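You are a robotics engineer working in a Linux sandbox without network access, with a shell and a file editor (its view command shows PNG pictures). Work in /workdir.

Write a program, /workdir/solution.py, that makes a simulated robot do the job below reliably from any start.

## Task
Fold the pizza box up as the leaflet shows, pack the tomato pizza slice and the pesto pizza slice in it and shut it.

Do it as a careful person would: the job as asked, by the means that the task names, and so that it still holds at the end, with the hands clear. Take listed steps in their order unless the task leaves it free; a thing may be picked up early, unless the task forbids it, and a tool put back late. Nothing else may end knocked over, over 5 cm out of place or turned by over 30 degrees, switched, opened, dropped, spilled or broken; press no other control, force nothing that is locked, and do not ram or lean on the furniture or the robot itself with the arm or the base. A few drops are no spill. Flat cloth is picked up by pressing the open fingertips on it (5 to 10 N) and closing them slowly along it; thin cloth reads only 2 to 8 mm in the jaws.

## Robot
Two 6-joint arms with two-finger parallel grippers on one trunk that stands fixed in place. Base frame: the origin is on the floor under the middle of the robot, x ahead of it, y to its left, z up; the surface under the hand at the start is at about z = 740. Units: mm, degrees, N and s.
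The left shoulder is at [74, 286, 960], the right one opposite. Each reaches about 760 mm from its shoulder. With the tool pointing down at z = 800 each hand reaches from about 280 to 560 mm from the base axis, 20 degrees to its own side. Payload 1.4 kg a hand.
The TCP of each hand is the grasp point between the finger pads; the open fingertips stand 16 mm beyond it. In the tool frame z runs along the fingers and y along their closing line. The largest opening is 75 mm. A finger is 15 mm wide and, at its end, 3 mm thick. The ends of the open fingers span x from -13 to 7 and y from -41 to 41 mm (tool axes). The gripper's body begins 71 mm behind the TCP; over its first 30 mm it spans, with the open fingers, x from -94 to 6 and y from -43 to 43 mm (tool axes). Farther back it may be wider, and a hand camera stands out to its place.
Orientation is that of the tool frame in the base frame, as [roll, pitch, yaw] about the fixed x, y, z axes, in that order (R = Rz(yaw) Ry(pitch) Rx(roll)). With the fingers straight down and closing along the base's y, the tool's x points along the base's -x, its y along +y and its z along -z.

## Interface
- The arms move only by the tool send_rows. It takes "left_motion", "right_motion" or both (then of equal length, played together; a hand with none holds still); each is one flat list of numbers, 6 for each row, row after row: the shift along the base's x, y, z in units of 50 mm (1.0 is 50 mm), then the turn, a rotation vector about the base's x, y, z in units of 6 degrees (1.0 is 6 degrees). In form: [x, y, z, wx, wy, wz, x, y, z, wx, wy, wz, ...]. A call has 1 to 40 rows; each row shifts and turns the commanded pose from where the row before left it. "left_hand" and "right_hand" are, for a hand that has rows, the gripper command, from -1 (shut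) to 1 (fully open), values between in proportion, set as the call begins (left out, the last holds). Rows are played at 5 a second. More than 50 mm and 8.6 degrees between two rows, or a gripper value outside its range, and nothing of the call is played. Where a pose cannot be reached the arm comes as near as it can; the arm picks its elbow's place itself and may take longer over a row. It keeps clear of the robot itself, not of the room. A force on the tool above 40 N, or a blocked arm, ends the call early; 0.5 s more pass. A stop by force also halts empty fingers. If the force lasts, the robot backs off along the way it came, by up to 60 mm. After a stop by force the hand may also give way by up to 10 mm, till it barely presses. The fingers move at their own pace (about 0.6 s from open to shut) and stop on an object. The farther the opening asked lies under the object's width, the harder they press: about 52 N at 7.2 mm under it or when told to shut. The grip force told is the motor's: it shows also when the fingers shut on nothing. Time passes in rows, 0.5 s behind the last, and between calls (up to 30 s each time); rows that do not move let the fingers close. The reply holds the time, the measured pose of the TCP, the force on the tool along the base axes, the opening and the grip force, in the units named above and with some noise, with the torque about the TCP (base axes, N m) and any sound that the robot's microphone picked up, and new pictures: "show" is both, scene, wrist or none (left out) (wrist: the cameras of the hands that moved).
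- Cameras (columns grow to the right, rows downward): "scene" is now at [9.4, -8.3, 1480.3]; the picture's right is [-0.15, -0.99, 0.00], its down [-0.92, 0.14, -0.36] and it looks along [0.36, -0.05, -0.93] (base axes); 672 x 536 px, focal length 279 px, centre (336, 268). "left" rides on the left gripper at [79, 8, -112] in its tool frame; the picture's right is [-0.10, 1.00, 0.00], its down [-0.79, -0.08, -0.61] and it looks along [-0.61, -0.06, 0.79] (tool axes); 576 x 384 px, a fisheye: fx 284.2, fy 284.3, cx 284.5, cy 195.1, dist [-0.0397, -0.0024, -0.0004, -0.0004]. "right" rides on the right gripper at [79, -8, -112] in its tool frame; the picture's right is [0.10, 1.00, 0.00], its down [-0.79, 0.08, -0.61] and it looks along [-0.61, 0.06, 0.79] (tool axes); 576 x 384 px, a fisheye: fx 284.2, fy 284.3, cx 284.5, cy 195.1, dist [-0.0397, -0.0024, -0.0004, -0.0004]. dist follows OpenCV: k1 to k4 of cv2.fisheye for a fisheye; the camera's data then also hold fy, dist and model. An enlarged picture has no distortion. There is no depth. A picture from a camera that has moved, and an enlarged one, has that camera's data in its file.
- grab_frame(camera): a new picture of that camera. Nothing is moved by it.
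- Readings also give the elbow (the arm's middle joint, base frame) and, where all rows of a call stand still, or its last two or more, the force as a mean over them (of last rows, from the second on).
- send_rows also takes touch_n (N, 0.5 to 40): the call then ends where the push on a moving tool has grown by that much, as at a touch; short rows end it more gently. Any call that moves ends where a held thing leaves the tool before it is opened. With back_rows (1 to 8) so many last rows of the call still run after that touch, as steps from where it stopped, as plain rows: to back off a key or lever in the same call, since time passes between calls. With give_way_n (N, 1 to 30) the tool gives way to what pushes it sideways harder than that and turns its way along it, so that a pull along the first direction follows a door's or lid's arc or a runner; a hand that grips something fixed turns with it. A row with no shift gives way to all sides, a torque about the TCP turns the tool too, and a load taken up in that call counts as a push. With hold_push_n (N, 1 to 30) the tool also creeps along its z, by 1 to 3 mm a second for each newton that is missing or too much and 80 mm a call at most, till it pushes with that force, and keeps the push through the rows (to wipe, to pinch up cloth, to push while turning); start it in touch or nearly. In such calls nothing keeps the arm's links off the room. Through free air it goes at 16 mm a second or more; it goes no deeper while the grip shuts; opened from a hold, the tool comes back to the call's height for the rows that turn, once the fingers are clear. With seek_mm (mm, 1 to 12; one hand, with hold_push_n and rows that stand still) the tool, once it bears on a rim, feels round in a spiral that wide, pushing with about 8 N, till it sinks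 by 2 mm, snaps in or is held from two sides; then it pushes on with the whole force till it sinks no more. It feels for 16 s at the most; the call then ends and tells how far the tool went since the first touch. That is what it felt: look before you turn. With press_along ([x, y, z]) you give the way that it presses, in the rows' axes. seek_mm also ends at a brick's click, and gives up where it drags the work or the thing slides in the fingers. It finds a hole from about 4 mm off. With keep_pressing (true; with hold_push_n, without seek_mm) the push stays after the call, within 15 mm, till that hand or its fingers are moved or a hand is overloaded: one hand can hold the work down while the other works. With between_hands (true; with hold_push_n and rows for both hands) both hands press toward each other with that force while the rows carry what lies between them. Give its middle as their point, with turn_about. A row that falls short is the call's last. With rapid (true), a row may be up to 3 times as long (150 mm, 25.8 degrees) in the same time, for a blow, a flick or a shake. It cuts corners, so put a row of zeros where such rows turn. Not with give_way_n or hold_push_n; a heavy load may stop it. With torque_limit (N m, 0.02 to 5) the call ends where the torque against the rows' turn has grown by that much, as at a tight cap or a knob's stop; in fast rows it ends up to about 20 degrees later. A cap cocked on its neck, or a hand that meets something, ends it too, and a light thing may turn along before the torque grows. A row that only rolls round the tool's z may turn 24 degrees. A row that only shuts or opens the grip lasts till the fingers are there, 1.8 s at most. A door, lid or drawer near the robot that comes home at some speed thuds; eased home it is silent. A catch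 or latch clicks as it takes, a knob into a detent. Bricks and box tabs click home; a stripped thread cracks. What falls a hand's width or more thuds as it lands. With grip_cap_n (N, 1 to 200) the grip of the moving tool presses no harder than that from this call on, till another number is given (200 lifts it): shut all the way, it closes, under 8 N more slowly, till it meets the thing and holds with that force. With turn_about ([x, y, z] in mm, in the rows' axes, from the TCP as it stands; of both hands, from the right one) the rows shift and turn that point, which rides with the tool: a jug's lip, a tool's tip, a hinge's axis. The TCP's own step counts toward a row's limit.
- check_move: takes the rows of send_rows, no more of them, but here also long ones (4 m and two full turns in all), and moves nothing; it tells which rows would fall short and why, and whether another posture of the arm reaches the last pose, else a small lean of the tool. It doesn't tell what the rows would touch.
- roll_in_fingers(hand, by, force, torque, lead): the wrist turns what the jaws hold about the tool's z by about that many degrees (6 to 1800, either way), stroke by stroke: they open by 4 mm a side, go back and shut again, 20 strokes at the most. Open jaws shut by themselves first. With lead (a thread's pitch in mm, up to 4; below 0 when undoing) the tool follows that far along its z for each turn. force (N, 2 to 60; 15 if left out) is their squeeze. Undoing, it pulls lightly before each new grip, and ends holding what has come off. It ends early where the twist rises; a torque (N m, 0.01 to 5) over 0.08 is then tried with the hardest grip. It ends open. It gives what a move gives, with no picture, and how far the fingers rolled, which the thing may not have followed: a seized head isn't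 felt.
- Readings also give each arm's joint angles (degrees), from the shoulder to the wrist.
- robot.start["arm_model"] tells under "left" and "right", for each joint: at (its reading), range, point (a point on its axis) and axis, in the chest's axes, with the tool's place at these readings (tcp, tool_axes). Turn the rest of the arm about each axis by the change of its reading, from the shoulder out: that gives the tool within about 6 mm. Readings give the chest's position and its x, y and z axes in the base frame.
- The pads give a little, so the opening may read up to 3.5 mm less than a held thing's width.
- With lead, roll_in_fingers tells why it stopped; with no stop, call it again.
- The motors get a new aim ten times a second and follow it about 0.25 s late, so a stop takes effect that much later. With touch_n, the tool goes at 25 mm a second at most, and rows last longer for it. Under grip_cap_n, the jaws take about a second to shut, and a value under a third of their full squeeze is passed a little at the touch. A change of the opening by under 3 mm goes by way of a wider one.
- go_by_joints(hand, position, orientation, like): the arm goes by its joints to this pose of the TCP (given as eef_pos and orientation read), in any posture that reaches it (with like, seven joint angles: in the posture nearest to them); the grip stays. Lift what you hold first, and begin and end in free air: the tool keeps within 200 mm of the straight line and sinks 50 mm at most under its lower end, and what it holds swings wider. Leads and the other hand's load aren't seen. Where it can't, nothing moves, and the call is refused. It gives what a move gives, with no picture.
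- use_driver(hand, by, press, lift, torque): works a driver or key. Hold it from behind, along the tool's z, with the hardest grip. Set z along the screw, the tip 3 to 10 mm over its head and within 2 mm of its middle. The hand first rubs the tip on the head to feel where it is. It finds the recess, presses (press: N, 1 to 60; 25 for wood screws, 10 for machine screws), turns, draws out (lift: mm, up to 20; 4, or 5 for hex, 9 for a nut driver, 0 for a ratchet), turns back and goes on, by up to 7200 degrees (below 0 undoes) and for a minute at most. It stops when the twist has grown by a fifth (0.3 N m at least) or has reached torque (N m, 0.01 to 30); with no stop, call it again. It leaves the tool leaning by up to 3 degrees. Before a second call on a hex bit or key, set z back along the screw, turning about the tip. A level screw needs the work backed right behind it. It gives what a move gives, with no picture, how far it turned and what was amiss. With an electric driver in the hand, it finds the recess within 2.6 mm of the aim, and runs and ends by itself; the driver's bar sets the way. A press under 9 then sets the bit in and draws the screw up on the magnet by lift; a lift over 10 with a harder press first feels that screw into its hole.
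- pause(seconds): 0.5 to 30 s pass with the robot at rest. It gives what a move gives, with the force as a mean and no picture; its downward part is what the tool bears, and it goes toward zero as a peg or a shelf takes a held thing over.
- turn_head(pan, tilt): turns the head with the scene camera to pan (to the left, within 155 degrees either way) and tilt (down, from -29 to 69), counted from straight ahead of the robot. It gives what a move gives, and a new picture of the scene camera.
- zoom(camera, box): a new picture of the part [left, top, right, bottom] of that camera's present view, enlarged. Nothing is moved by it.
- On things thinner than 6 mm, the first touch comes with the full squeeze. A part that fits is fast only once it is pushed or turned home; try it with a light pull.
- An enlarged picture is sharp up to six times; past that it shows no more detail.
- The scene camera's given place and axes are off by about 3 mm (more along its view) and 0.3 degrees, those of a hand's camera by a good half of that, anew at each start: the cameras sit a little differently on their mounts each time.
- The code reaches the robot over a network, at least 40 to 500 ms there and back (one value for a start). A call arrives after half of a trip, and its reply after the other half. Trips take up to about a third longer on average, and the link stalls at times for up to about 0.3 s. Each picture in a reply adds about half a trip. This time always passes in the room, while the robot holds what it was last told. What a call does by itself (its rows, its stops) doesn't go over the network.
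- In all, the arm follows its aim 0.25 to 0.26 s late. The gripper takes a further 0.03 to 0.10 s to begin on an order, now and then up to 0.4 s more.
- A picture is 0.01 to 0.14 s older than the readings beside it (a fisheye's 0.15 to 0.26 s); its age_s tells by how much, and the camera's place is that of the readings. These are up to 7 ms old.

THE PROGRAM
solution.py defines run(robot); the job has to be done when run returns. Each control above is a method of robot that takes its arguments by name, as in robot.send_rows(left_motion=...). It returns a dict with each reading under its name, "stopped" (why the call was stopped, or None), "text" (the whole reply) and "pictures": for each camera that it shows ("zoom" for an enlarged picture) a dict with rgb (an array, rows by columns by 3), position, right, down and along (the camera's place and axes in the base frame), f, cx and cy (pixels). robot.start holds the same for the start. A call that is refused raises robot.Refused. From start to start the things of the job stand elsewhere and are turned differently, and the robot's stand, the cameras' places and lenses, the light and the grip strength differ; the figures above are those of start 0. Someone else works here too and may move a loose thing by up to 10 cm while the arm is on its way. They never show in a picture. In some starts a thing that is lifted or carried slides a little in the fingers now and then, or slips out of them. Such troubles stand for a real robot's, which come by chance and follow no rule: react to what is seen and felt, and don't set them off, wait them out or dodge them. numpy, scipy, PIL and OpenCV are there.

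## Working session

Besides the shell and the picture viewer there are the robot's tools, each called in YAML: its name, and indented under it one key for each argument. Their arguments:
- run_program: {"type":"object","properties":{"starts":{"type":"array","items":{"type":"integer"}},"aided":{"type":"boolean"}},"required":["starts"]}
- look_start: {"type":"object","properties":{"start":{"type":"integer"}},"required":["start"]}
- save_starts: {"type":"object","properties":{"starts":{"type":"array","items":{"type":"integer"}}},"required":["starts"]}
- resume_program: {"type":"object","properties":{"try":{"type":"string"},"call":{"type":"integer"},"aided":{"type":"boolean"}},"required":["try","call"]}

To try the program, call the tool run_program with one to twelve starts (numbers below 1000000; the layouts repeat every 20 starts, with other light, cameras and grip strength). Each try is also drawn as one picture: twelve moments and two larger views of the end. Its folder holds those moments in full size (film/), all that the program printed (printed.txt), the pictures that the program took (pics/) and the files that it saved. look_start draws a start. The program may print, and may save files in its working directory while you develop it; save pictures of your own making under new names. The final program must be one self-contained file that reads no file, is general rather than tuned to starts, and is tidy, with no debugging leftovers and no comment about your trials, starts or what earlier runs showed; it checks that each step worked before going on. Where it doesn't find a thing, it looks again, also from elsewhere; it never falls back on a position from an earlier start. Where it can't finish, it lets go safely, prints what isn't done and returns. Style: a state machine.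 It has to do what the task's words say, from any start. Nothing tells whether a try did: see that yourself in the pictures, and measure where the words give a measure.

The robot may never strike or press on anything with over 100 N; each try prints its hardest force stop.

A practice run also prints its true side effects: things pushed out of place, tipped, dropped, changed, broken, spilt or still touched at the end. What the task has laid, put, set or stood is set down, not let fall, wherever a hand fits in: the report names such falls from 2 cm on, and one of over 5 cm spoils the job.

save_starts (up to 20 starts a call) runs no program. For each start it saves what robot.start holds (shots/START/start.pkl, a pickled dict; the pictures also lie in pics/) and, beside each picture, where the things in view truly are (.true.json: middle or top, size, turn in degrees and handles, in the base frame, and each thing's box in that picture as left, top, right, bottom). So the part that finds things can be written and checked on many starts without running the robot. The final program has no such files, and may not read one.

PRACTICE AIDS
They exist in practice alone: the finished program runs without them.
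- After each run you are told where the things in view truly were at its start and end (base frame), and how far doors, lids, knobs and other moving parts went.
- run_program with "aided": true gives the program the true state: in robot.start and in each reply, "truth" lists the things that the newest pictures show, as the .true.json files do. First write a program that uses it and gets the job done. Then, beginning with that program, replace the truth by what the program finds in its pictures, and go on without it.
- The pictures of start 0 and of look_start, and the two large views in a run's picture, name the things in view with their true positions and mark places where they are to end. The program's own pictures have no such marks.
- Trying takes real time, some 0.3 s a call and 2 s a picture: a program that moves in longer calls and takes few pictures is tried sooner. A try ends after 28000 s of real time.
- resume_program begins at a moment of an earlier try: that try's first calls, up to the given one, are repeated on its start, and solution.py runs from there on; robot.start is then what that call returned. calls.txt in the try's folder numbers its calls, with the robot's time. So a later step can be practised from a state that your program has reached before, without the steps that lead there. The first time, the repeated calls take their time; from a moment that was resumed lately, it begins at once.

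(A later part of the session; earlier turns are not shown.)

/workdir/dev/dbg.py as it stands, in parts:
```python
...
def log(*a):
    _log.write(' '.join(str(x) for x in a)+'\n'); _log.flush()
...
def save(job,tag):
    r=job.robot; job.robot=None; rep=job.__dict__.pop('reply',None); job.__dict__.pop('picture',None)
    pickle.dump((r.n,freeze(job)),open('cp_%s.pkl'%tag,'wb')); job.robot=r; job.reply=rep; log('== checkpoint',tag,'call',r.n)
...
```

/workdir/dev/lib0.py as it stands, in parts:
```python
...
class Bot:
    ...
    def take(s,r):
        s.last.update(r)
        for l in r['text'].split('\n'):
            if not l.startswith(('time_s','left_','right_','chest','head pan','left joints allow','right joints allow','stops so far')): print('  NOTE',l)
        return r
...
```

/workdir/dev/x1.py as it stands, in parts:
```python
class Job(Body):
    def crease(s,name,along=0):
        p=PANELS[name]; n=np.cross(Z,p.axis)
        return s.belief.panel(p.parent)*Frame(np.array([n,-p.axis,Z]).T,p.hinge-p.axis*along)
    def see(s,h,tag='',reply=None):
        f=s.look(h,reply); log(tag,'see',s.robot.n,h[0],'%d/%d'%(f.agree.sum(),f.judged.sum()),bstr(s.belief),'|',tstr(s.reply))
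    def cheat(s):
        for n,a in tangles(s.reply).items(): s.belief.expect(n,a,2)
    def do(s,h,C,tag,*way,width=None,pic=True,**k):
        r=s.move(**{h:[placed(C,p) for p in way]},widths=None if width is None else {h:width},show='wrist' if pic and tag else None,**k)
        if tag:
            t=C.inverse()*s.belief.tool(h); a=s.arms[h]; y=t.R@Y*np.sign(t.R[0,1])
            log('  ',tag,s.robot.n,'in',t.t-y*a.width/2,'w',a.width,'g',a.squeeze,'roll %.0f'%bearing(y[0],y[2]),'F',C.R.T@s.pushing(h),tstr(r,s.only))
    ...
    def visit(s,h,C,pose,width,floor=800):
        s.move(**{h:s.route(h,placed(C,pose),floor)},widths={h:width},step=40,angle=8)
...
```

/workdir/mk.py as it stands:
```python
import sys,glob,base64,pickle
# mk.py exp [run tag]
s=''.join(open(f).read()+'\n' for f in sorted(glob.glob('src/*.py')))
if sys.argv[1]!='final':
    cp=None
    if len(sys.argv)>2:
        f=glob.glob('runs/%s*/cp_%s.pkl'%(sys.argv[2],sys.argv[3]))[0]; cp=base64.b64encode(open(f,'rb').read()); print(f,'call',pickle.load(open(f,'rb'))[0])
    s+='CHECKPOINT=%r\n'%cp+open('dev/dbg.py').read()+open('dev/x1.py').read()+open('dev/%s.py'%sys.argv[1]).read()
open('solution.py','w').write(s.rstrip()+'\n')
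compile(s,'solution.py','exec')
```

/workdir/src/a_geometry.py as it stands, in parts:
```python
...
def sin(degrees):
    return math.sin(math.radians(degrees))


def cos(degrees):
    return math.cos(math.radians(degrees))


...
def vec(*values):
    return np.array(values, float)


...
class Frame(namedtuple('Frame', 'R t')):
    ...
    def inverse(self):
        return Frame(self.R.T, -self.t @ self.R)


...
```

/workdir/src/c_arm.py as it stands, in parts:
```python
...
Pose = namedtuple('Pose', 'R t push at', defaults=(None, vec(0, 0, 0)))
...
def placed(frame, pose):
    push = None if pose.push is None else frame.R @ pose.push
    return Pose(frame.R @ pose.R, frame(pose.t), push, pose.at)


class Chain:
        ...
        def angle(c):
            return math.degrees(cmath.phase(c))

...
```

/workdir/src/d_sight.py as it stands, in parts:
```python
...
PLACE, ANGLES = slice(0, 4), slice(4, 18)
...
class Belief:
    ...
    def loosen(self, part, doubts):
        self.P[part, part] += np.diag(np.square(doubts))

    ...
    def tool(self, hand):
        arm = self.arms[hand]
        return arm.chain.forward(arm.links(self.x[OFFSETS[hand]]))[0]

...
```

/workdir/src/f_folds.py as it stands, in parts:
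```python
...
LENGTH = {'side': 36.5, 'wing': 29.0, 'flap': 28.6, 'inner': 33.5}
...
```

View /tmp/a.png

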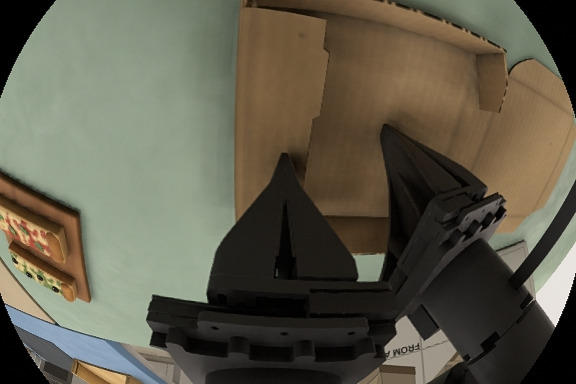

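resume_program:
  try: "041_start6"
  call: 182
  aided: true

```text
start 6: the program ran to its end; ended at 642 s after 12 calls; force stops 0; side effects: pizza is still touched; picture: runs/042_start6/film.png
truly, at the start (base frame, mm): pizza box middle [356.0, 120.0, 741.0], turned 1.0 degrees; tomato pizza slice middle [458.0, -245.0, 763.0], turned -113.0 degrees; pizza box inside top [356.0, 122.0, 743.0], turned 1.0 degrees; pesto pizza slice middle [547.0, -290.0, 763.0], turned -120.0 degrees; pizza box lid flap middle [352.0, 421.0, 741.0], turned to 0.0 degrees (shut 90.0, open 0.0); pizza box lid middle [353.0, 326.0, 741.0], turned to 0.0 degrees (shut 90.0, open 0.0); pizza box right lid wing middle [444.0, 330.0, 741.0], turned to 0.0 degrees (shut 90.0, open 0.0); pizza box left lid wing middle [262.0, 327.0, 741.0], turned to 0.0 degrees (shut 90.0, open 0.0); slim beaker middle [400.0, -790.0, 796.0], turned -90.0 degrees; pizza box back wall middle [354.0, 226.0, 741.0], turned to -0.0 degrees (shut 90.0, open 0.0); pizza box right back ear middle [454.0, 226.0, 741.0], turned to 0.0 degrees (shut 90.0, open 0.0); beaker ring middle [256.0, -839.0, 748.0], turned -82.0 degrees; pizza box left back ear middle [255.0, 223.0, 741.0], turned to 0.0 degrees (shut 90.0, open 0.0); spacer tube middle [430.0, -900.0, 790.0], turned -90.0 degrees; leaflet middle [656.0, 231.0, 873.0], turned -80.0 degrees; serving board middle [502.0, -267.0, 746.0], turned -116.0 degrees
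truly, at the end (base frame, mm): pizza box middle [375.0, 110.0, 741.0], turned -5.0 degrees; tomato pizza slice middle [458.0, -245.0, 763.0], turned -113.0 degrees; pizza box inside top [375.0, 112.0, 743.0], turned -5.0 degrees; pesto pizza slice middle [547.0, -290.0, 763.0], turned -120.0 degrees; pizza box inner wall middle [366.0, 6.0, 796.0], turned to 22.9 degrees (shut 90.0, open 0.0); pizza box back wall middle [384.0, 215.0, 741.0], turned to 0.2 degrees (shut 90.0, open 0.0); pizza box left side middle [287.0, 118.0, 759.0], turned to 71.2 degrees (shut 90.0, open 0.0); pizza box left back ear middle [315.0, 203.0, 765.0], turned to 79.0 degrees (shut 90.0, open 0.0); pizza box wall top middle [366.0, 3.0, 775.0], turned to 25.0 degrees (shut 90.0, open 0.0); pizza box right side middle [461.0, 103.0, 759.0], turned to 72.9 degrees (shut 90.0, open 0.0); pizza box right back ear middle [449.0, 192.0, 765.0], turned to 79.0 degrees (shut 90.0, open 0.0); pizza box front wall middle [366.0, 14.0, 757.0], turned to 55.4 degrees (shut 90.0, open 0.0); pizza box right front ear middle [433.0, 16.0, 766.0], turned to 75.7 degrees (shut 90.0, open 0.0); pizza box left front ear middle [301.0, 29.0, 766.0], turned to 79.2 degrees (shut 90.0, open 0.0); pizza box lid middle [392.0, 315.0, 742.0], turned to -0.2 degrees (shut 90.0, open 0.0); pizza box left lid wing middle [302.0, 325.0, 742.0], turned to 0.2 degrees (shut 90.0, open 0.0)
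truly, parts that move: pizza box lid flap turns from 90 (shut) to 0 (open) degrees: 0 at the start, 0 to 0 on the way, 0 at the end; pizza box lid turns from 90 (shut) to 0 (open) degrees: 0 at the start, -0.2 to 0.2 on the way, -0.2 at the end; pizza box right lid wing turns from 90 (shut) to 0 (open) degrees: 0 at the start, 0 to 0.1 on the way, 0.1 at the end; pizza box left lid wing turns from 90 (shut) to 0 (open) degrees: 0 at the start, 0 to 0.2 on the way, 0.2 at the end; pizza box back wall turns from 90 (shut) to 0 (open) degrees: -0 at the start, -0.3 to 0.2 on the way, 0.2 at the end; pizza box right back ear turns from 90 (shut) to 0 (open) degrees: 0 at the start, 0 to 79.3 on the way, 79 at the end; pizza box left back ear turns from 90 (shut) to 0 (open) degrees: 0 at the start, 0 to 79.3 on the way, 79 at the end; pizza box right front ear turns from 90 (shut) to 0 (open) degrees: 75.7 at the start, 75.4 to 120.4 on the way, 75.7 at the end
```

```bash
cd /workdir; sh L
```

```text
=== runs/042_start6
   down 183 in [-30.7  -0.   45.3] w 0.0 g 36.9 roll -0 F [  0.9   0.1 -12. ] T(375,110,0,-5,0) front=96 fe+=116 fe-=117 inner=21 side+=73 side-=73 top=46
   open 184 in [-30.8  -1.6  43.1] w 10.2 g 0.3 roll -0 F [  1.2  -0.  -13.1] T(375,110,0,-5,0) front=96 fe+=117 fe-=118 inner=27 side+=74 side-=74 top=45
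   open 185 in [-32.1  -0.7  42.8] w 20.5 g 0.4 roll -0 F [  1.2   0.1 -13.9] T(375,110,0,-5,0) front=96 fe+=118 fe-=118 inner=31 side+=74 side-=74 top=44
   open 186 in [-32.8  -1.9  42.1] w 32.1 g 0.6 roll -0 F [  1.7  -0.1 -12.2] T(375,110,0,-5,0) front=96 fe+=118 fe-=119 inner=35 side+=75 side-=74 top=43
   down 187 in [-28.7   0.7  39. ] w 32.1 g 0.4 roll -0 F [  1.4   0.1 -15.8] T(375,110,0,-5,0) front=96 fe+=119 fe-=119 inner=39 side+=75 side-=75 top=42
   down 188 in [-29.3   1.2  37.6] w 32.1 g 0.8 roll -0 F [  0.9   0.2 -18. ] T(375,110,0,-5,0) front=96 fe+=119 fe-=119 inner=42 side+=76 side-=76 top=41
   down 189 in [-29.4   1.   36.5] w 32.0 g 0.0 roll -0 F [  0.3   0.3 -20.7] T(375,110,0,-5,0) front=96 fe+=119 fe-=120 inner=47 side+=76 side-=76 top=40
== checkpoint astride call 189
   squeeze 190 in [-30.4  -0.3  37.5] w 24.7 g 2.1 roll -2 F [ -0.3   0.5 -15.5] T(375,110,0,-5,0) front=96 fe+=119 fe-=119 inner=47 side+=77 side-=76 top=40
   squeeze 191 in [-26.2  -0.6  38.5] w 17.4 g 8.4 roll -3 F [ -0.6   0.7 -16.9] T(375,110,0,-5,0) front=96 fe+=120 fe-=120 inner=43 side+=77 side-=77 top=43
   squeeze 192 in [-15.   -1.7  39.1] w 0.0 g 41.4 roll -2 F [ -0.9   0.6 -17. ] T(375,110,0,-5,0) front=96 fe+=120 fe-=122 inner=32 side+=77 side-=76 top=49
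   open 193 in [-20.1  -4.   45.1] w 29.7 g 0.0 roll -0 F [-2.4 -0.7 -2. ] T(375,110,0,-5,0) front=95 fe+=116 fe-=110 inner=30 side+=76 side-=73 top=38
   clear 194 in [-18.2  -3.1 105.7] w 30.1 g 0.1 roll -0 F [ 0.1 -0.   1.8] T(375,110,0,-5,0) front=55 fe+=76 fe-=79 inner=23 side+=73 side-=71 top=25
== checkpoint locked call 194
```

```bash
cd /workdir; cat > dev/y3.py <<'E'
def crush(s,h,name,goal=148,N=11,hold=30,along=0):
    s.only=[name]; L=LENGTH[name.strip('+-')]; C=s.crease(name,along); th0=s.belief.angle(name)
    def at(f,th,up=0,load=False):
        F=min(.0055*(th-th0),.3)/L*1000; P=(F+N*cos(th))/sin(th); n=N
        if P<0: P,n=0,-F/cos(th)
        return Pose(np.array([f*X,-f*Y,-Z]).T,vec(L*cos(th),0,L*sin(th)+1.5*abs(cos(th))+up),vec(-P,0,-n) if load else None)
    m,f=max((min(s.arms[h].chain.inverse(placed(C,p))[1] for p in(at(f,th0,30),at(f,goal))),f) for f in(1,-1)); log('crush',name,m,f)
    s.visit(h,C,at(f,th0,25),30,810); s.see(h); C=s.crease(name,along); th0=s.belief.angle(name)
    s.do(h,C,'',at(f,th0,5)); s.see(h); C=s.crease(name,along); th0=s.belief.angle(name)
    s.do(h,C,'touch',at(f,th0,-1),step=3)
    for a,b in((th0,90),(90,110),(110,130),(130,goal)):
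        s.do(h,C,'crush %d'%b,*[at(f,t,0,True) for t in np.linspace(a,b,5)],step=4); log('    at',(C.inverse()*s.belief.tool(h)).t,'want',at(f,b).t)
    if hold: s.take(s.robot.pause(seconds=hold))
    s.do(h,C,'',*[at(f,t,0,True)._replace(push=-Z*3) for t in np.linspace(goal,100,5)[1:]],step=6)
    s.do(h,C,'clear',at(f,100,8),at(f,90,35),step=8); s.cheat(); s.belief.loosen(PLACE,[10,10,3,0]); s.see(h,'after')
def main(j):
    crush(j,'left','side-'); save(j,'one'); crush(j,'left','side+'); save(j,'two')
E
python3 mk.py y3 030 c
```

```text
runs/030_start6/cp_c.pkl call 86
```

resume_program:
  try: "030_start6"
  call: 86
  aided: true

```text
start 6: the program ran to its end; ended at 435 s after 13 calls; force stops 0; side effects: none; picture: runs/043_start6/film.png
truly, at the start (base frame, mm): pizza box middle [356.0, 120.0, 741.0], turned 1.0 degrees; tomato pizza slice middle [458.0, -245.0, 763.0], turned -113.0 degrees; pizza box inside top [356.0, 122.0, 743.0], turned 1.0 degrees; pesto pizza slice middle [547.0, -290.0, 763.0], turned -120.0 degrees; pizza box lid flap middle [352.0, 421.0, 741.0], turned to 0.0 degrees (shut 90.0, open 0.0); pizza box lid middle [353.0, 326.0, 741.0], turned to 0.0 degrees (shut 90.0, open 0.0); pizza box right lid wing middle [444.0, 330.0, 741.0], turned to 0.0 degrees (shut 90.0, open 0.0); pizza box left lid wing middle [262.0, 327.0, 741.0], turned to 0.0 degrees (shut 90.0, open 0.0); slim beaker middle [400.0, -790.0, 796.0], turned -90.0 degrees; pizza box back wall middle [354.0, 226.0, 741.0], turned to -0.0 degrees (shut 90.0, open 0.0); pizza box right back ear middle [454.0, 226.0, 741.0], turned to 0.0 degrees (shut 90.0, open 0.0); beaker ring middle [256.0, -839.0, 748.0], turned -82.0 degrees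; pizza box left back ear middle [255.0, 223.0, 741.0], turned to 0.0 degrees (shut 90.0, open 0.0); spacer tube middle [430.0, -900.0, 790.0], turned -90.0 degrees; leaflet middle [656.0, 231.0, 873.0], turned -80.0 degrees; serving board middle [502.0, -267.0, 746.0], turned -116.0 degrees
truly, at the end (base frame, mm): pizza box middle [432.0, 115.0, 742.0], turned 3.0 degrees; tomato pizza slice middle [458.0, -245.0, 763.0], turned -113.0 degrees; pizza box inside top [432.0, 117.0, 743.0], turned 3.0 degrees; pesto pizza slice middle [547.0, -290.0, 763.0], turned -120.0 degrees; pizza box left side middle [339.0, 110.0, 756.0], turned to 51.7 degrees (shut 90.0, open 0.0); pizza box left back ear middle [334.0, 215.0, 756.0], turned to 0.2 degrees (shut 90.0, open 0.0); pizza box left front ear middle [344.0, 5.0, 756.0], turned to 0.0 degrees (shut 90.0, open 0.0); pizza box back wall middle [427.0, 220.0, 741.0], turned to -0.0 degrees (shut 90.0, open 0.0); pizza box front wall middle [437.0, 10.0, 742.0], turned to 0.9 degrees (shut 90.0, open 0.0); pizza box wall top middle [438.0, -12.0, 742.0], turned to -0.0 degrees (shut 90.0, open 0.0); pizza box inner wall middle [439.0, -33.0, 742.0], turned to -0.0 degrees (shut 90.0, open 0.0); pizza box left lid wing middle [331.0, 318.0, 742.0], turned to 1.5 degrees (shut 90.0, open 0.0); pizza box right side middle [519.0, 119.0, 759.0], turned to 72.2 degrees (shut 90.0, open 0.0); pizza box right back ear middle [514.0, 224.0, 759.0], turned to 0.1 degrees (shut 90.0, open 0.0); pizza box right front ear middle [524.0, 14.0, 759.0], turned to -0.0 degrees (shut 90.0, open 0.0); pizza box lid middle [422.0, 320.0, 741.0], turned to 0.0 degrees (shut 90.0, open 0.0)
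truly, parts that move: pizza box lid flap turns from 90 (shut) to 0 (open) degrees: 0 at the start, 0 to 0 on the way, 0 at the end; pizza box lid turns from 90 (shut) to 0 (open) degrees: 0 at the start, -0.2 to 2.8 on the way, 0 at the end; pizza box right lid wing turns from 90 (shut) to 0 (open) degrees: 0 at the start, 0 to 0.1 on the way, 0.1 at the end; pizza box left lid wing turns from 90 (shut) to 0 (open) degrees: 0 at the start, 0 to 1.6 on the way, 1.5 at the end; pizza box back wall turns from 90 (shut) to 0 (open) degrees: -0 at the start, -0 to 3.5 on the way, -0 at the end; pizza box right back ear turns from 90 (shut) to 0 (open) degrees: 0 at the start, 0 to 0.1 on the way, 0.1 at the end; pizza box left back ear turns from 90 (shut) to 0 (open) degrees: 0 at the start, 0 to 0.2 on the way, 0.2 at the end; pizza box right side turns from 90 (shut) to 0 (open) degrees: 0 at the start, 0 to 122.7 on the way, 72.2 at the end
```

```bash
cd /workdir; sh L
```

```text
=== runs/043_start6
crush side- 45.39640505992719 1
 see 88 l 183/198 B(384,107,-0.8) side+=74 side-=71 | T(380,110,0,0,0) side+=72 side-=71
 see 90 l 177/194 B(384,107,-0.7) side+=74 side-=72 | T(380,110,0,0,0) side+=72 side-=71
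   touch 91 in [13.5 13.3 33.3] w 29.9 g 0.0 roll 5 F [ 0.1  0.1 -1. ] T(380,110,0,0,0) side-=70
   crush 90 92 in [-4.1 14.2 24.6] w 30.1 g 0.0 roll 61 F [-2.1 -0.5 -3.5] T(410,107,1,-1,0) side-=47
    at [-4.  -0.8 24.8] want [ 0.   0.  36.5]
   crush 110 93 in [-17.4  14.4  21.1] w 30.1 g 0.5 roll 69 F [-1.2 -0.6 -1.8] T(427,110,6,1,4) side-=43
    at [-17.3  -0.6  21.3] want [-12.5   0.   34.8]
   crush 130 94 in [-25.8  13.3  14.9] w 30.1 g 0.4 roll 66 F [-1.  -0.5 -1.8] T(436,117,20,4,14) side-=38
    at [-25.7  -1.8  15.2] want [-23.5   0.   28.9]
   crush 148 95 in [-23.9  12.4   6.2] w 29.9 g 0.2 roll 82 F [-0.7 -0.8  0.1] T(431,117,37,4,26) side-=35
    at [-23.9  -2.6   6.4] want [-31.    0.   20.6]
   clear 98 in [  0.2 -15.6  70.1] w 29.9 g 0.0 roll -60 F [-0.2  0.2  1.8] T(432,115,1,3,0) side-=52
after see 99 l 164/169 B(435,113,2.0) side+=72 side-=52 wing-=2 | T(432,115,1,3,0) side+=72 side-=52
== checkpoint one call 99
crush side+ -11.225103519824975 -1
TROUBLE a pose of the left hand is out of reach 99
== checkpoint fail call 99
```

```bash
cd /workdir; ls; wc -l src/*.py dev/*.py; nproc; free -g
```

```text
L
b.sh
dev
geo.py
mk.py
mont.py
pics
rect.py
runs
shots
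solution.py
src
start0
   84 src/a_geometry.py
  101 src/b_blank.py
  126 src/c_arm.py
  338 src/d_sight.py
  116 src/e_motion.py
   40 src/f_folds.py
   56 dev/dbg.py
   20 dev/e1.py
   49 dev/e2.py
   26 dev/e3.py
   20 dev/e4.py
   94 dev/lib0.py
   14 dev/map.py
   42 dev/model.py
    7 dev/off.py
   43 dev/t1.py
   16 dev/t2.py
   27 dev/t3.py
   45 dev/t4.py
   15 dev/t5.py
   20 dev/t6.py
   34 dev/t7.py
   17 dev/t8.py
    9 dev/t9.py
    8 dev/tf.py
  101 dev/track0.py
  120 dev/x1.py
   30 dev/y1.py
   23 dev/y2.py
   17 dev/y3.py
 1658 total
2
               total        used        free      shared  buff/cache   available
Mem:               3           0           3           0           0           3
Swap:              0           0           0
```

```bash
cd /workdir; cat src/a_geometry.py src/b_blank.py src/c_arm.py
```

```text
"""Folds a pizza box from its flat blank, packs two slices in it and shuts it.

Units are mm, degrees and N. The box frame has its origin on the table under the
middle of the box's floor, +y toward the lid and +z up.
"""
import cmath
import itertools
import math
from collections import namedtuple

import cv2
import numpy as np
from scipy.spatial.transform import Rotation

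# --------------------------------------------------------------------------- geometry

X, Y, Z = np.eye(3)
HANDS = ('left', 'right')


def sin(degrees):
    return math.sin(math.radians(degrees))


def cos(degrees):
    return math.cos(math.radians(degrees))


def bearing(x, y):
    return math.degrees(math.atan2(y, x))


def wrap(degrees):
    return (degrees + 180) % 360 - 180


def vec(*values):
    return np.array(values, float)


def unit(v):
    return v / (np.linalg.norm(v, axis=-1, keepdims=True) + 1e-12)


def turn(axis, degrees):
    """Matrix of a turn about a unit axis."""
    x, y, z = axis
    k = np.array([[0, -z, y], [z, 0, -x], [-y, x, 0]])
    return np.eye(3) + sin(degrees) * k + (1 - cos(degrees)) * k @ k


def turn_vector(matrix):
    return np.degrees(Rotation.from_matrix(matrix).as_rotvec())


def turn_matrix(vector):
    return Rotation.from_rotvec(np.radians(vector)).as_matrix()


class Frame(namedtuple('Frame', 'R t')):
    """A rigid placement: maps local points to its parent's frame."""

    def __call__(self, points):
        return np.asarray(points, float) @ self.R.T + self.t

    def __mul__(self, other):
        return Frame(self.R @ other.R, self(other.t))

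    def inverse(self):
        return Frame(self.R.T, -self.t @ self.R)


def flat(x, y, yaw, z=0.0):
    return Frame(turn(Z, yaw), vec(x, y, z))


def swing(point, axis, degrees):
    """A turn about the line through a point."""
    R = turn(axis, degrees)
    return Frame(R, point - R @ point)


HOME = flat(0, 0, 0)

# --------------------------------------------------------------------------- the blank

HALF = 1.5


def mirror(outline):
    return [(-x, y) for x, y in outline[::-1]]


def symmetric(outline):
    return outline + mirror(outline)


SIDE = [(81.5, -83.2), (118, -83.2), (118, 83.2), (81.5, 83.2)]
FRONT_EAR = [(84, -83.2), (84, -129.3), (106.5, -129.3), (116.2, -110), (116.2, -83.2)]
BACK_EAR = [(84, 83.2), (116.2, 83.2), (116.2, 108), (106.5, 127.6), (84, 127.6)]
WING = [(77, 130), (82, 131), (88, 135), (95, 143.5), (106, 161.5), (106, 268.8), (77, 280)]
SLOT = [(26, -81.7), (26, -77), (62.5, -77), (62.5, -81.7)]

Panel = namedtuple('Panel', 'parent hinge axis outline')
PANELS = {
    'base': Panel(None, None, None, symmetric([(81.5, -86.6), (81.5, 86.6)])),
    'side+': Panel('base', vec(81.5, 0, 0), -Y, SIDE),
    'side-': Panel('base', vec(-81.5, 0, 0), Y, mirror(SIDE)),
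    'front ear+': Panel('side+', vec(100, -83.2, 0), -X, FRONT_EAR),
    'front ear-': Panel('side-', vec(-100, -83.2, 0), -X, mirror(FRONT_EAR)),
    'back ear+': Panel('side+', vec(100, 83.2, 0), X, BACK_EAR),
    'back ear-': Panel('side-', vec(-100, 83.2, 0), X, mirror(BACK_EAR)),
    'front': Panel('base', vec(0, -86.6, 0), -X,
                   symmetric([(82.5, -123.7), (82.5, -91), (81, -86.6)])),
    'top': Panel('front', vec(0, -123.7, 0), -X, symmetric([(78, -130.5), (78, -123.7)])),
    'inner': Panel('top', vec(0, -130.5, 0), -X, symmetric(
        [(26, -164), (28, -167), (60, -167), (62, -164), (75, -164), (78, -130.5)])),
    'back': Panel('base', vec(0, 86.6, 0), X, symmetric([(81, 86.6), (81, 123.7)])),
    'lid': Panel('back', vec(0, 123.7, 0), X, symmetric([(77, 123.7), (77, 286.9)])),
    'wing+': Panel('lid', vec(77, 210, 0), -Y, WING),
    'wing-': Panel('lid', vec(-77, 210, 0), Y, mirror(WING)),
    'flap': Panel('lid', vec(0, 286.9, 0), X, symmetric([(71.5, 286.9), (60.3, 315.5)])),
}
NAMES = list(PANELS)
CREASES = NAMES[1:]


def lineage(name):
    """The creases that carry a panel, its own first."""
    return [name] + lineage(PANELS[name].parent) if PANELS[name].parent else []


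def panel_frames(angles):
    """Where each panel's part of the flat pattern lies in the box frame."""
    frames = {'base': flat(0, 0, 0, HALF)}
    for name, angle in zip(CREASES, angles):
        panel = PANELS[name]
        frames[name] = frames[panel.parent] * swing(panel.hinge, panel.axis, angle)
    return list(frames.values())


class Pattern:
    """The flat pattern as a lookup table, and points along all of its edges."""
    CORNER, SCALE, GAP = vec(-125, -175), 4, 4.0

    def __init__(self):
        shapes = [(k, p.outline) for k, p in enumerate(PANELS.values())]
        slots = [SLOT, mirror(SLOT)]
        self.table = np.full((500 * self.SCALE, 250 * self.SCALE), 255, np.uint8)
        for label, outline in shapes + [(255, slot) for slot in slots]:
            pixels = np.round((np.array(outline) - self.CORNER) * self.SCALE)
            cv2.fillPoly(self.table, [pixels.astype(np.int32)], label)
        rows = []
        for label, outline in shapes + [(0, slot) for slot in slots]:
            for a, b in zip(np.array(outline, float), np.roll(outline, -1, 0)):
                length, along = np.linalg.norm(b - a), unit(b - a)
                count = int(length / self.GAP - 0.2)
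                rows += [[label, *(a + along * (1 + (i + 0.5) / count * (length - 2))), 0, *along, 0]
                         for i in range(count)]
        rows = np.array(rows)
        self.owner, self.points, self.along = rows[:, 0].astype(int), rows[:, 1:4], rows[:, 4:7]
        self.outward = np.cross(self.along, Z)
        self.carries = np.array([[c in lineage(n) for c in CREASES] for n in NAMES])

    def label(self, xy):
        index = (xy - self.CORNER) * self.SCALE + 0.5
        index = np.clip(index, 0, vec(*self.table.shape[::-1]) - 1).astype(int)
        return self.table[index[..., 1], index[..., 0]]

    def cast(self, frames, eye, rays, skip=None, panels=None):
        """How far along each ray the first panel lies, and which it is (-1 for none)."""
        reach, which = np.full(len(rays), np.inf), np.full(len(rays), -1)
        for k in range(len(frames)) if panels is None else panels:
            start, way = frames[k].inverse()(eye), rays @ frames[k].R
            for face in (-HALF, 0, HALF):
                s = (face - start[2]) / (way[:, 2] + 1e-9)
                hit = (self.label(start[:2] + s[:, None] * way[:, :2]) == k) & (s > 0) & (s < reach)
                if skip is not None:
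                    hit &= skip != k
                reach[hit], which[hit] = s[hit], k
        return reach, which


PATTERN = Pattern()

# --------------------------------------------------------------------------- the arms

TIP = vec(0, 0, 16)
OPEN = 75.0
JOINTS = [0, 1, 3, 4, 5, 6]
STIFFNESS = vec(80, 80, 80, 10, 10, 10)
PLAY = vec(0.33, 0.15, 0.12, 0.1, 0.22, 0.5)
DRAG = vec(0.16, 0.35, 0.25, 0.15, 0.2, 0.2)
SAG = vec(0, 0.06, 0.25, 0.5, 0.5, 1.5)

Pose = namedtuple('Pose', 'R t push at', defaults=(None, vec(0, 0, 0)))
Pose.__doc__ = """Tool axes, the middle between the fingertips, and a push made at a tool point."""


def placed(frame, pose):
    push = None if pose.push is None else frame.R @ pose.push
    return Pose(frame.R @ pose.R, frame(pose.t), push, pose.at)


class Chain:
    """Kinematics of one arm, from the base frame to the middle between the fingertips."""

    def __init__(self, model, chest):
        self.zero = np.array(model['at'])[JOINTS]
        self.limits = np.array(model['range'])[JOINTS]
        self.axes = unit(np.array(model['axis'])[JOINTS]) @ chest.R.T
        self.points = chest(np.array(model['point'])[JOINTS])
        u, _, v = np.linalg.svd(np.array(model['tool_axes']).T)
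        self.tool = chest * Frame(u @ v, model['tcp'] + u @ v @ TIP)
        roll = self.axes[5]
        self.wrist = self.points[5] + roll * ((self.points[4] - self.points[5]) @ roll)
        self.wrist_in_tool = self.tool.inverse()(self.wrist)
        self.ahead = np.cross(self.axes[1], Z)
        self.upright = np.cross(self.axes[4], self.axes[1])

    def forward(self, q):
        """The tool's frame, and each joint's axis and a point on it."""
        frame, axes, points = HOME, [], []
        for axis, point, angle in zip(self.axes, self.points, q - self.zero):
            axes.append(frame.R @ axis)
            points.append(frame(point))
            frame = frame * swing(point, axis, angle)
        return frame * self.tool, np.array(axes), np.array(points)

    def inverse(self, pose):
        """Joint angles for a pose, and their least margin to a limit (below 0: out of reach)."""
        def planar(v):
            return complex(v @ self.ahead, v[2])

        def angle(c):
            return math.degrees(cmath.phase(c))

        origin, pitch_axis, roll_axis = self.points[0], self.axes[1], self.axes[5]
        wrist = pose.t + pose.R @ self.wrist_in_tool - origin
        pan = wrap(bearing(*self.ahead[:2]) - bearing(*wrist[:2]))
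        back = turn(Z, pan)
        R = back @ pose.R @ self.tool.R.T
        spindle = R @ roll_axis
        sway = math.degrees(math.asin(roll_axis @ pitch_axis)
                            - math.asin(max(-1, min(1, spindle @ pitch_axis))))
        pitch = angle(planar(self.upright) / (planar(spindle) + 1e-9))
        rest = (turn(pitch_axis, pitch) @ turn(self.axes[4], sway)).T @ R @ self.axes[4]
        roll = bearing(rest @ self.axes[4], rest @ np.cross(roll_axis, self.axes[4]))
        shoulder, elbow, fore, centre = (planar(p - origin) for p in (*self.points[1:4], self.wrist))
        goal = planar(back @ wrist) - (centre - fore) * cmath.rect(1, -math.radians(pitch)) - shoulder
        upper, lower = elbow - shoulder, fore - elbow
        bend = (abs(goal) ** 2 - abs(upper) ** 2 - abs(lower) ** 2) / (2 * abs(upper) * abs(lower))
        flex = math.degrees(math.acos(max(-1, min(1, bend)))) + angle(lower / upper)
        lift = angle((upper + lower * cmath.rect(1, -math.radians(flex))) / goal)
        middle = self.limits.mean(1)
        change = vec(-pan * self.axes[0, 2], lift, flex, pitch - lift - flex, sway, roll)
        q = middle + wrap(self.zero + change - middle)
        margins = np.minimum(q - self.limits[:, 0], self.limits[:, 1] - q)
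        return q, min(margins.min(), (0.95 - bend) * 60)

    def nearest(self, pose):
        """A pose at the same place, turned as little as the joints' limits demand."""
        for _ in range(8):
            q, margin = self.inverse(pose)
            if margin > 2:
                break
            pose = Pose(self.forward(np.clip(q, self.limits[:, 0] + 5, self.limits[:, 1] - 5))[0].R, pose.t)
        return pose

    def torques(self, q, force, at):
        tool, axes, points = self.forward(q)
        return np.cross(axes, tool(at) - points) @ force / 1000

    def sag(self, q):
        """How far the links hang below what the motors read."""
        tool, axes, points = self.forward(q)
        weights = (((points[1] + points[2]) / 2, 15, 1), ((points[2] + points[3]) / 2, 10, 2),
                   (points[4], 4, 3), (tool((-20, 0, -126)), 9, 5))
        load = sum(-np.cross(axes, centre - points)[:, 2] * weight * (np.arange(6) <= link)
                   for centre, weight, link in weights)
        return SAG * load / 1000


class Arm:
    """What is known of one arm: its readings, its last command and the slack in its joints."""

    def __init__(self, name, start):
        self.name = name
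        self.chain = Chain(start['arm_model'][name], Frame(np.eye(3), vec(0, 0, start['chest position'][2])))
        self.q = np.array(start[name + '_joint angles'])[JOINTS]
        self.slack = np.zeros(6)
        self.lens_shift = np.zeros(3)
        self.read(start)
        self.command = self.reading

    def read(self, reply):
        R = Rotation.from_euler('xyz', reply[self.name + '_orientation'], degrees=True).as_matrix()
        self.reading = Frame(R, reply[self.name + '_eef_pos'] + R @ TIP)
        self.width = reply[self.name + '_grip_width']
        self.squeeze = reply[self.name + '_grasp_force']
        self.force = np.array(reply[self.name + '_wrist_force'])
        self.follow(self.chain.inverse(self.reading)[0])

    def follow(self, q):
        """The links trail the motors within the joints' play."""
        self.slack = np.clip(self.slack - (q - self.q), -PLAY, PLAY)
        self.q = q

    def links(self, offsets):
        return self.q + self.slack + self.chain.sag(self.q) + offsets
```

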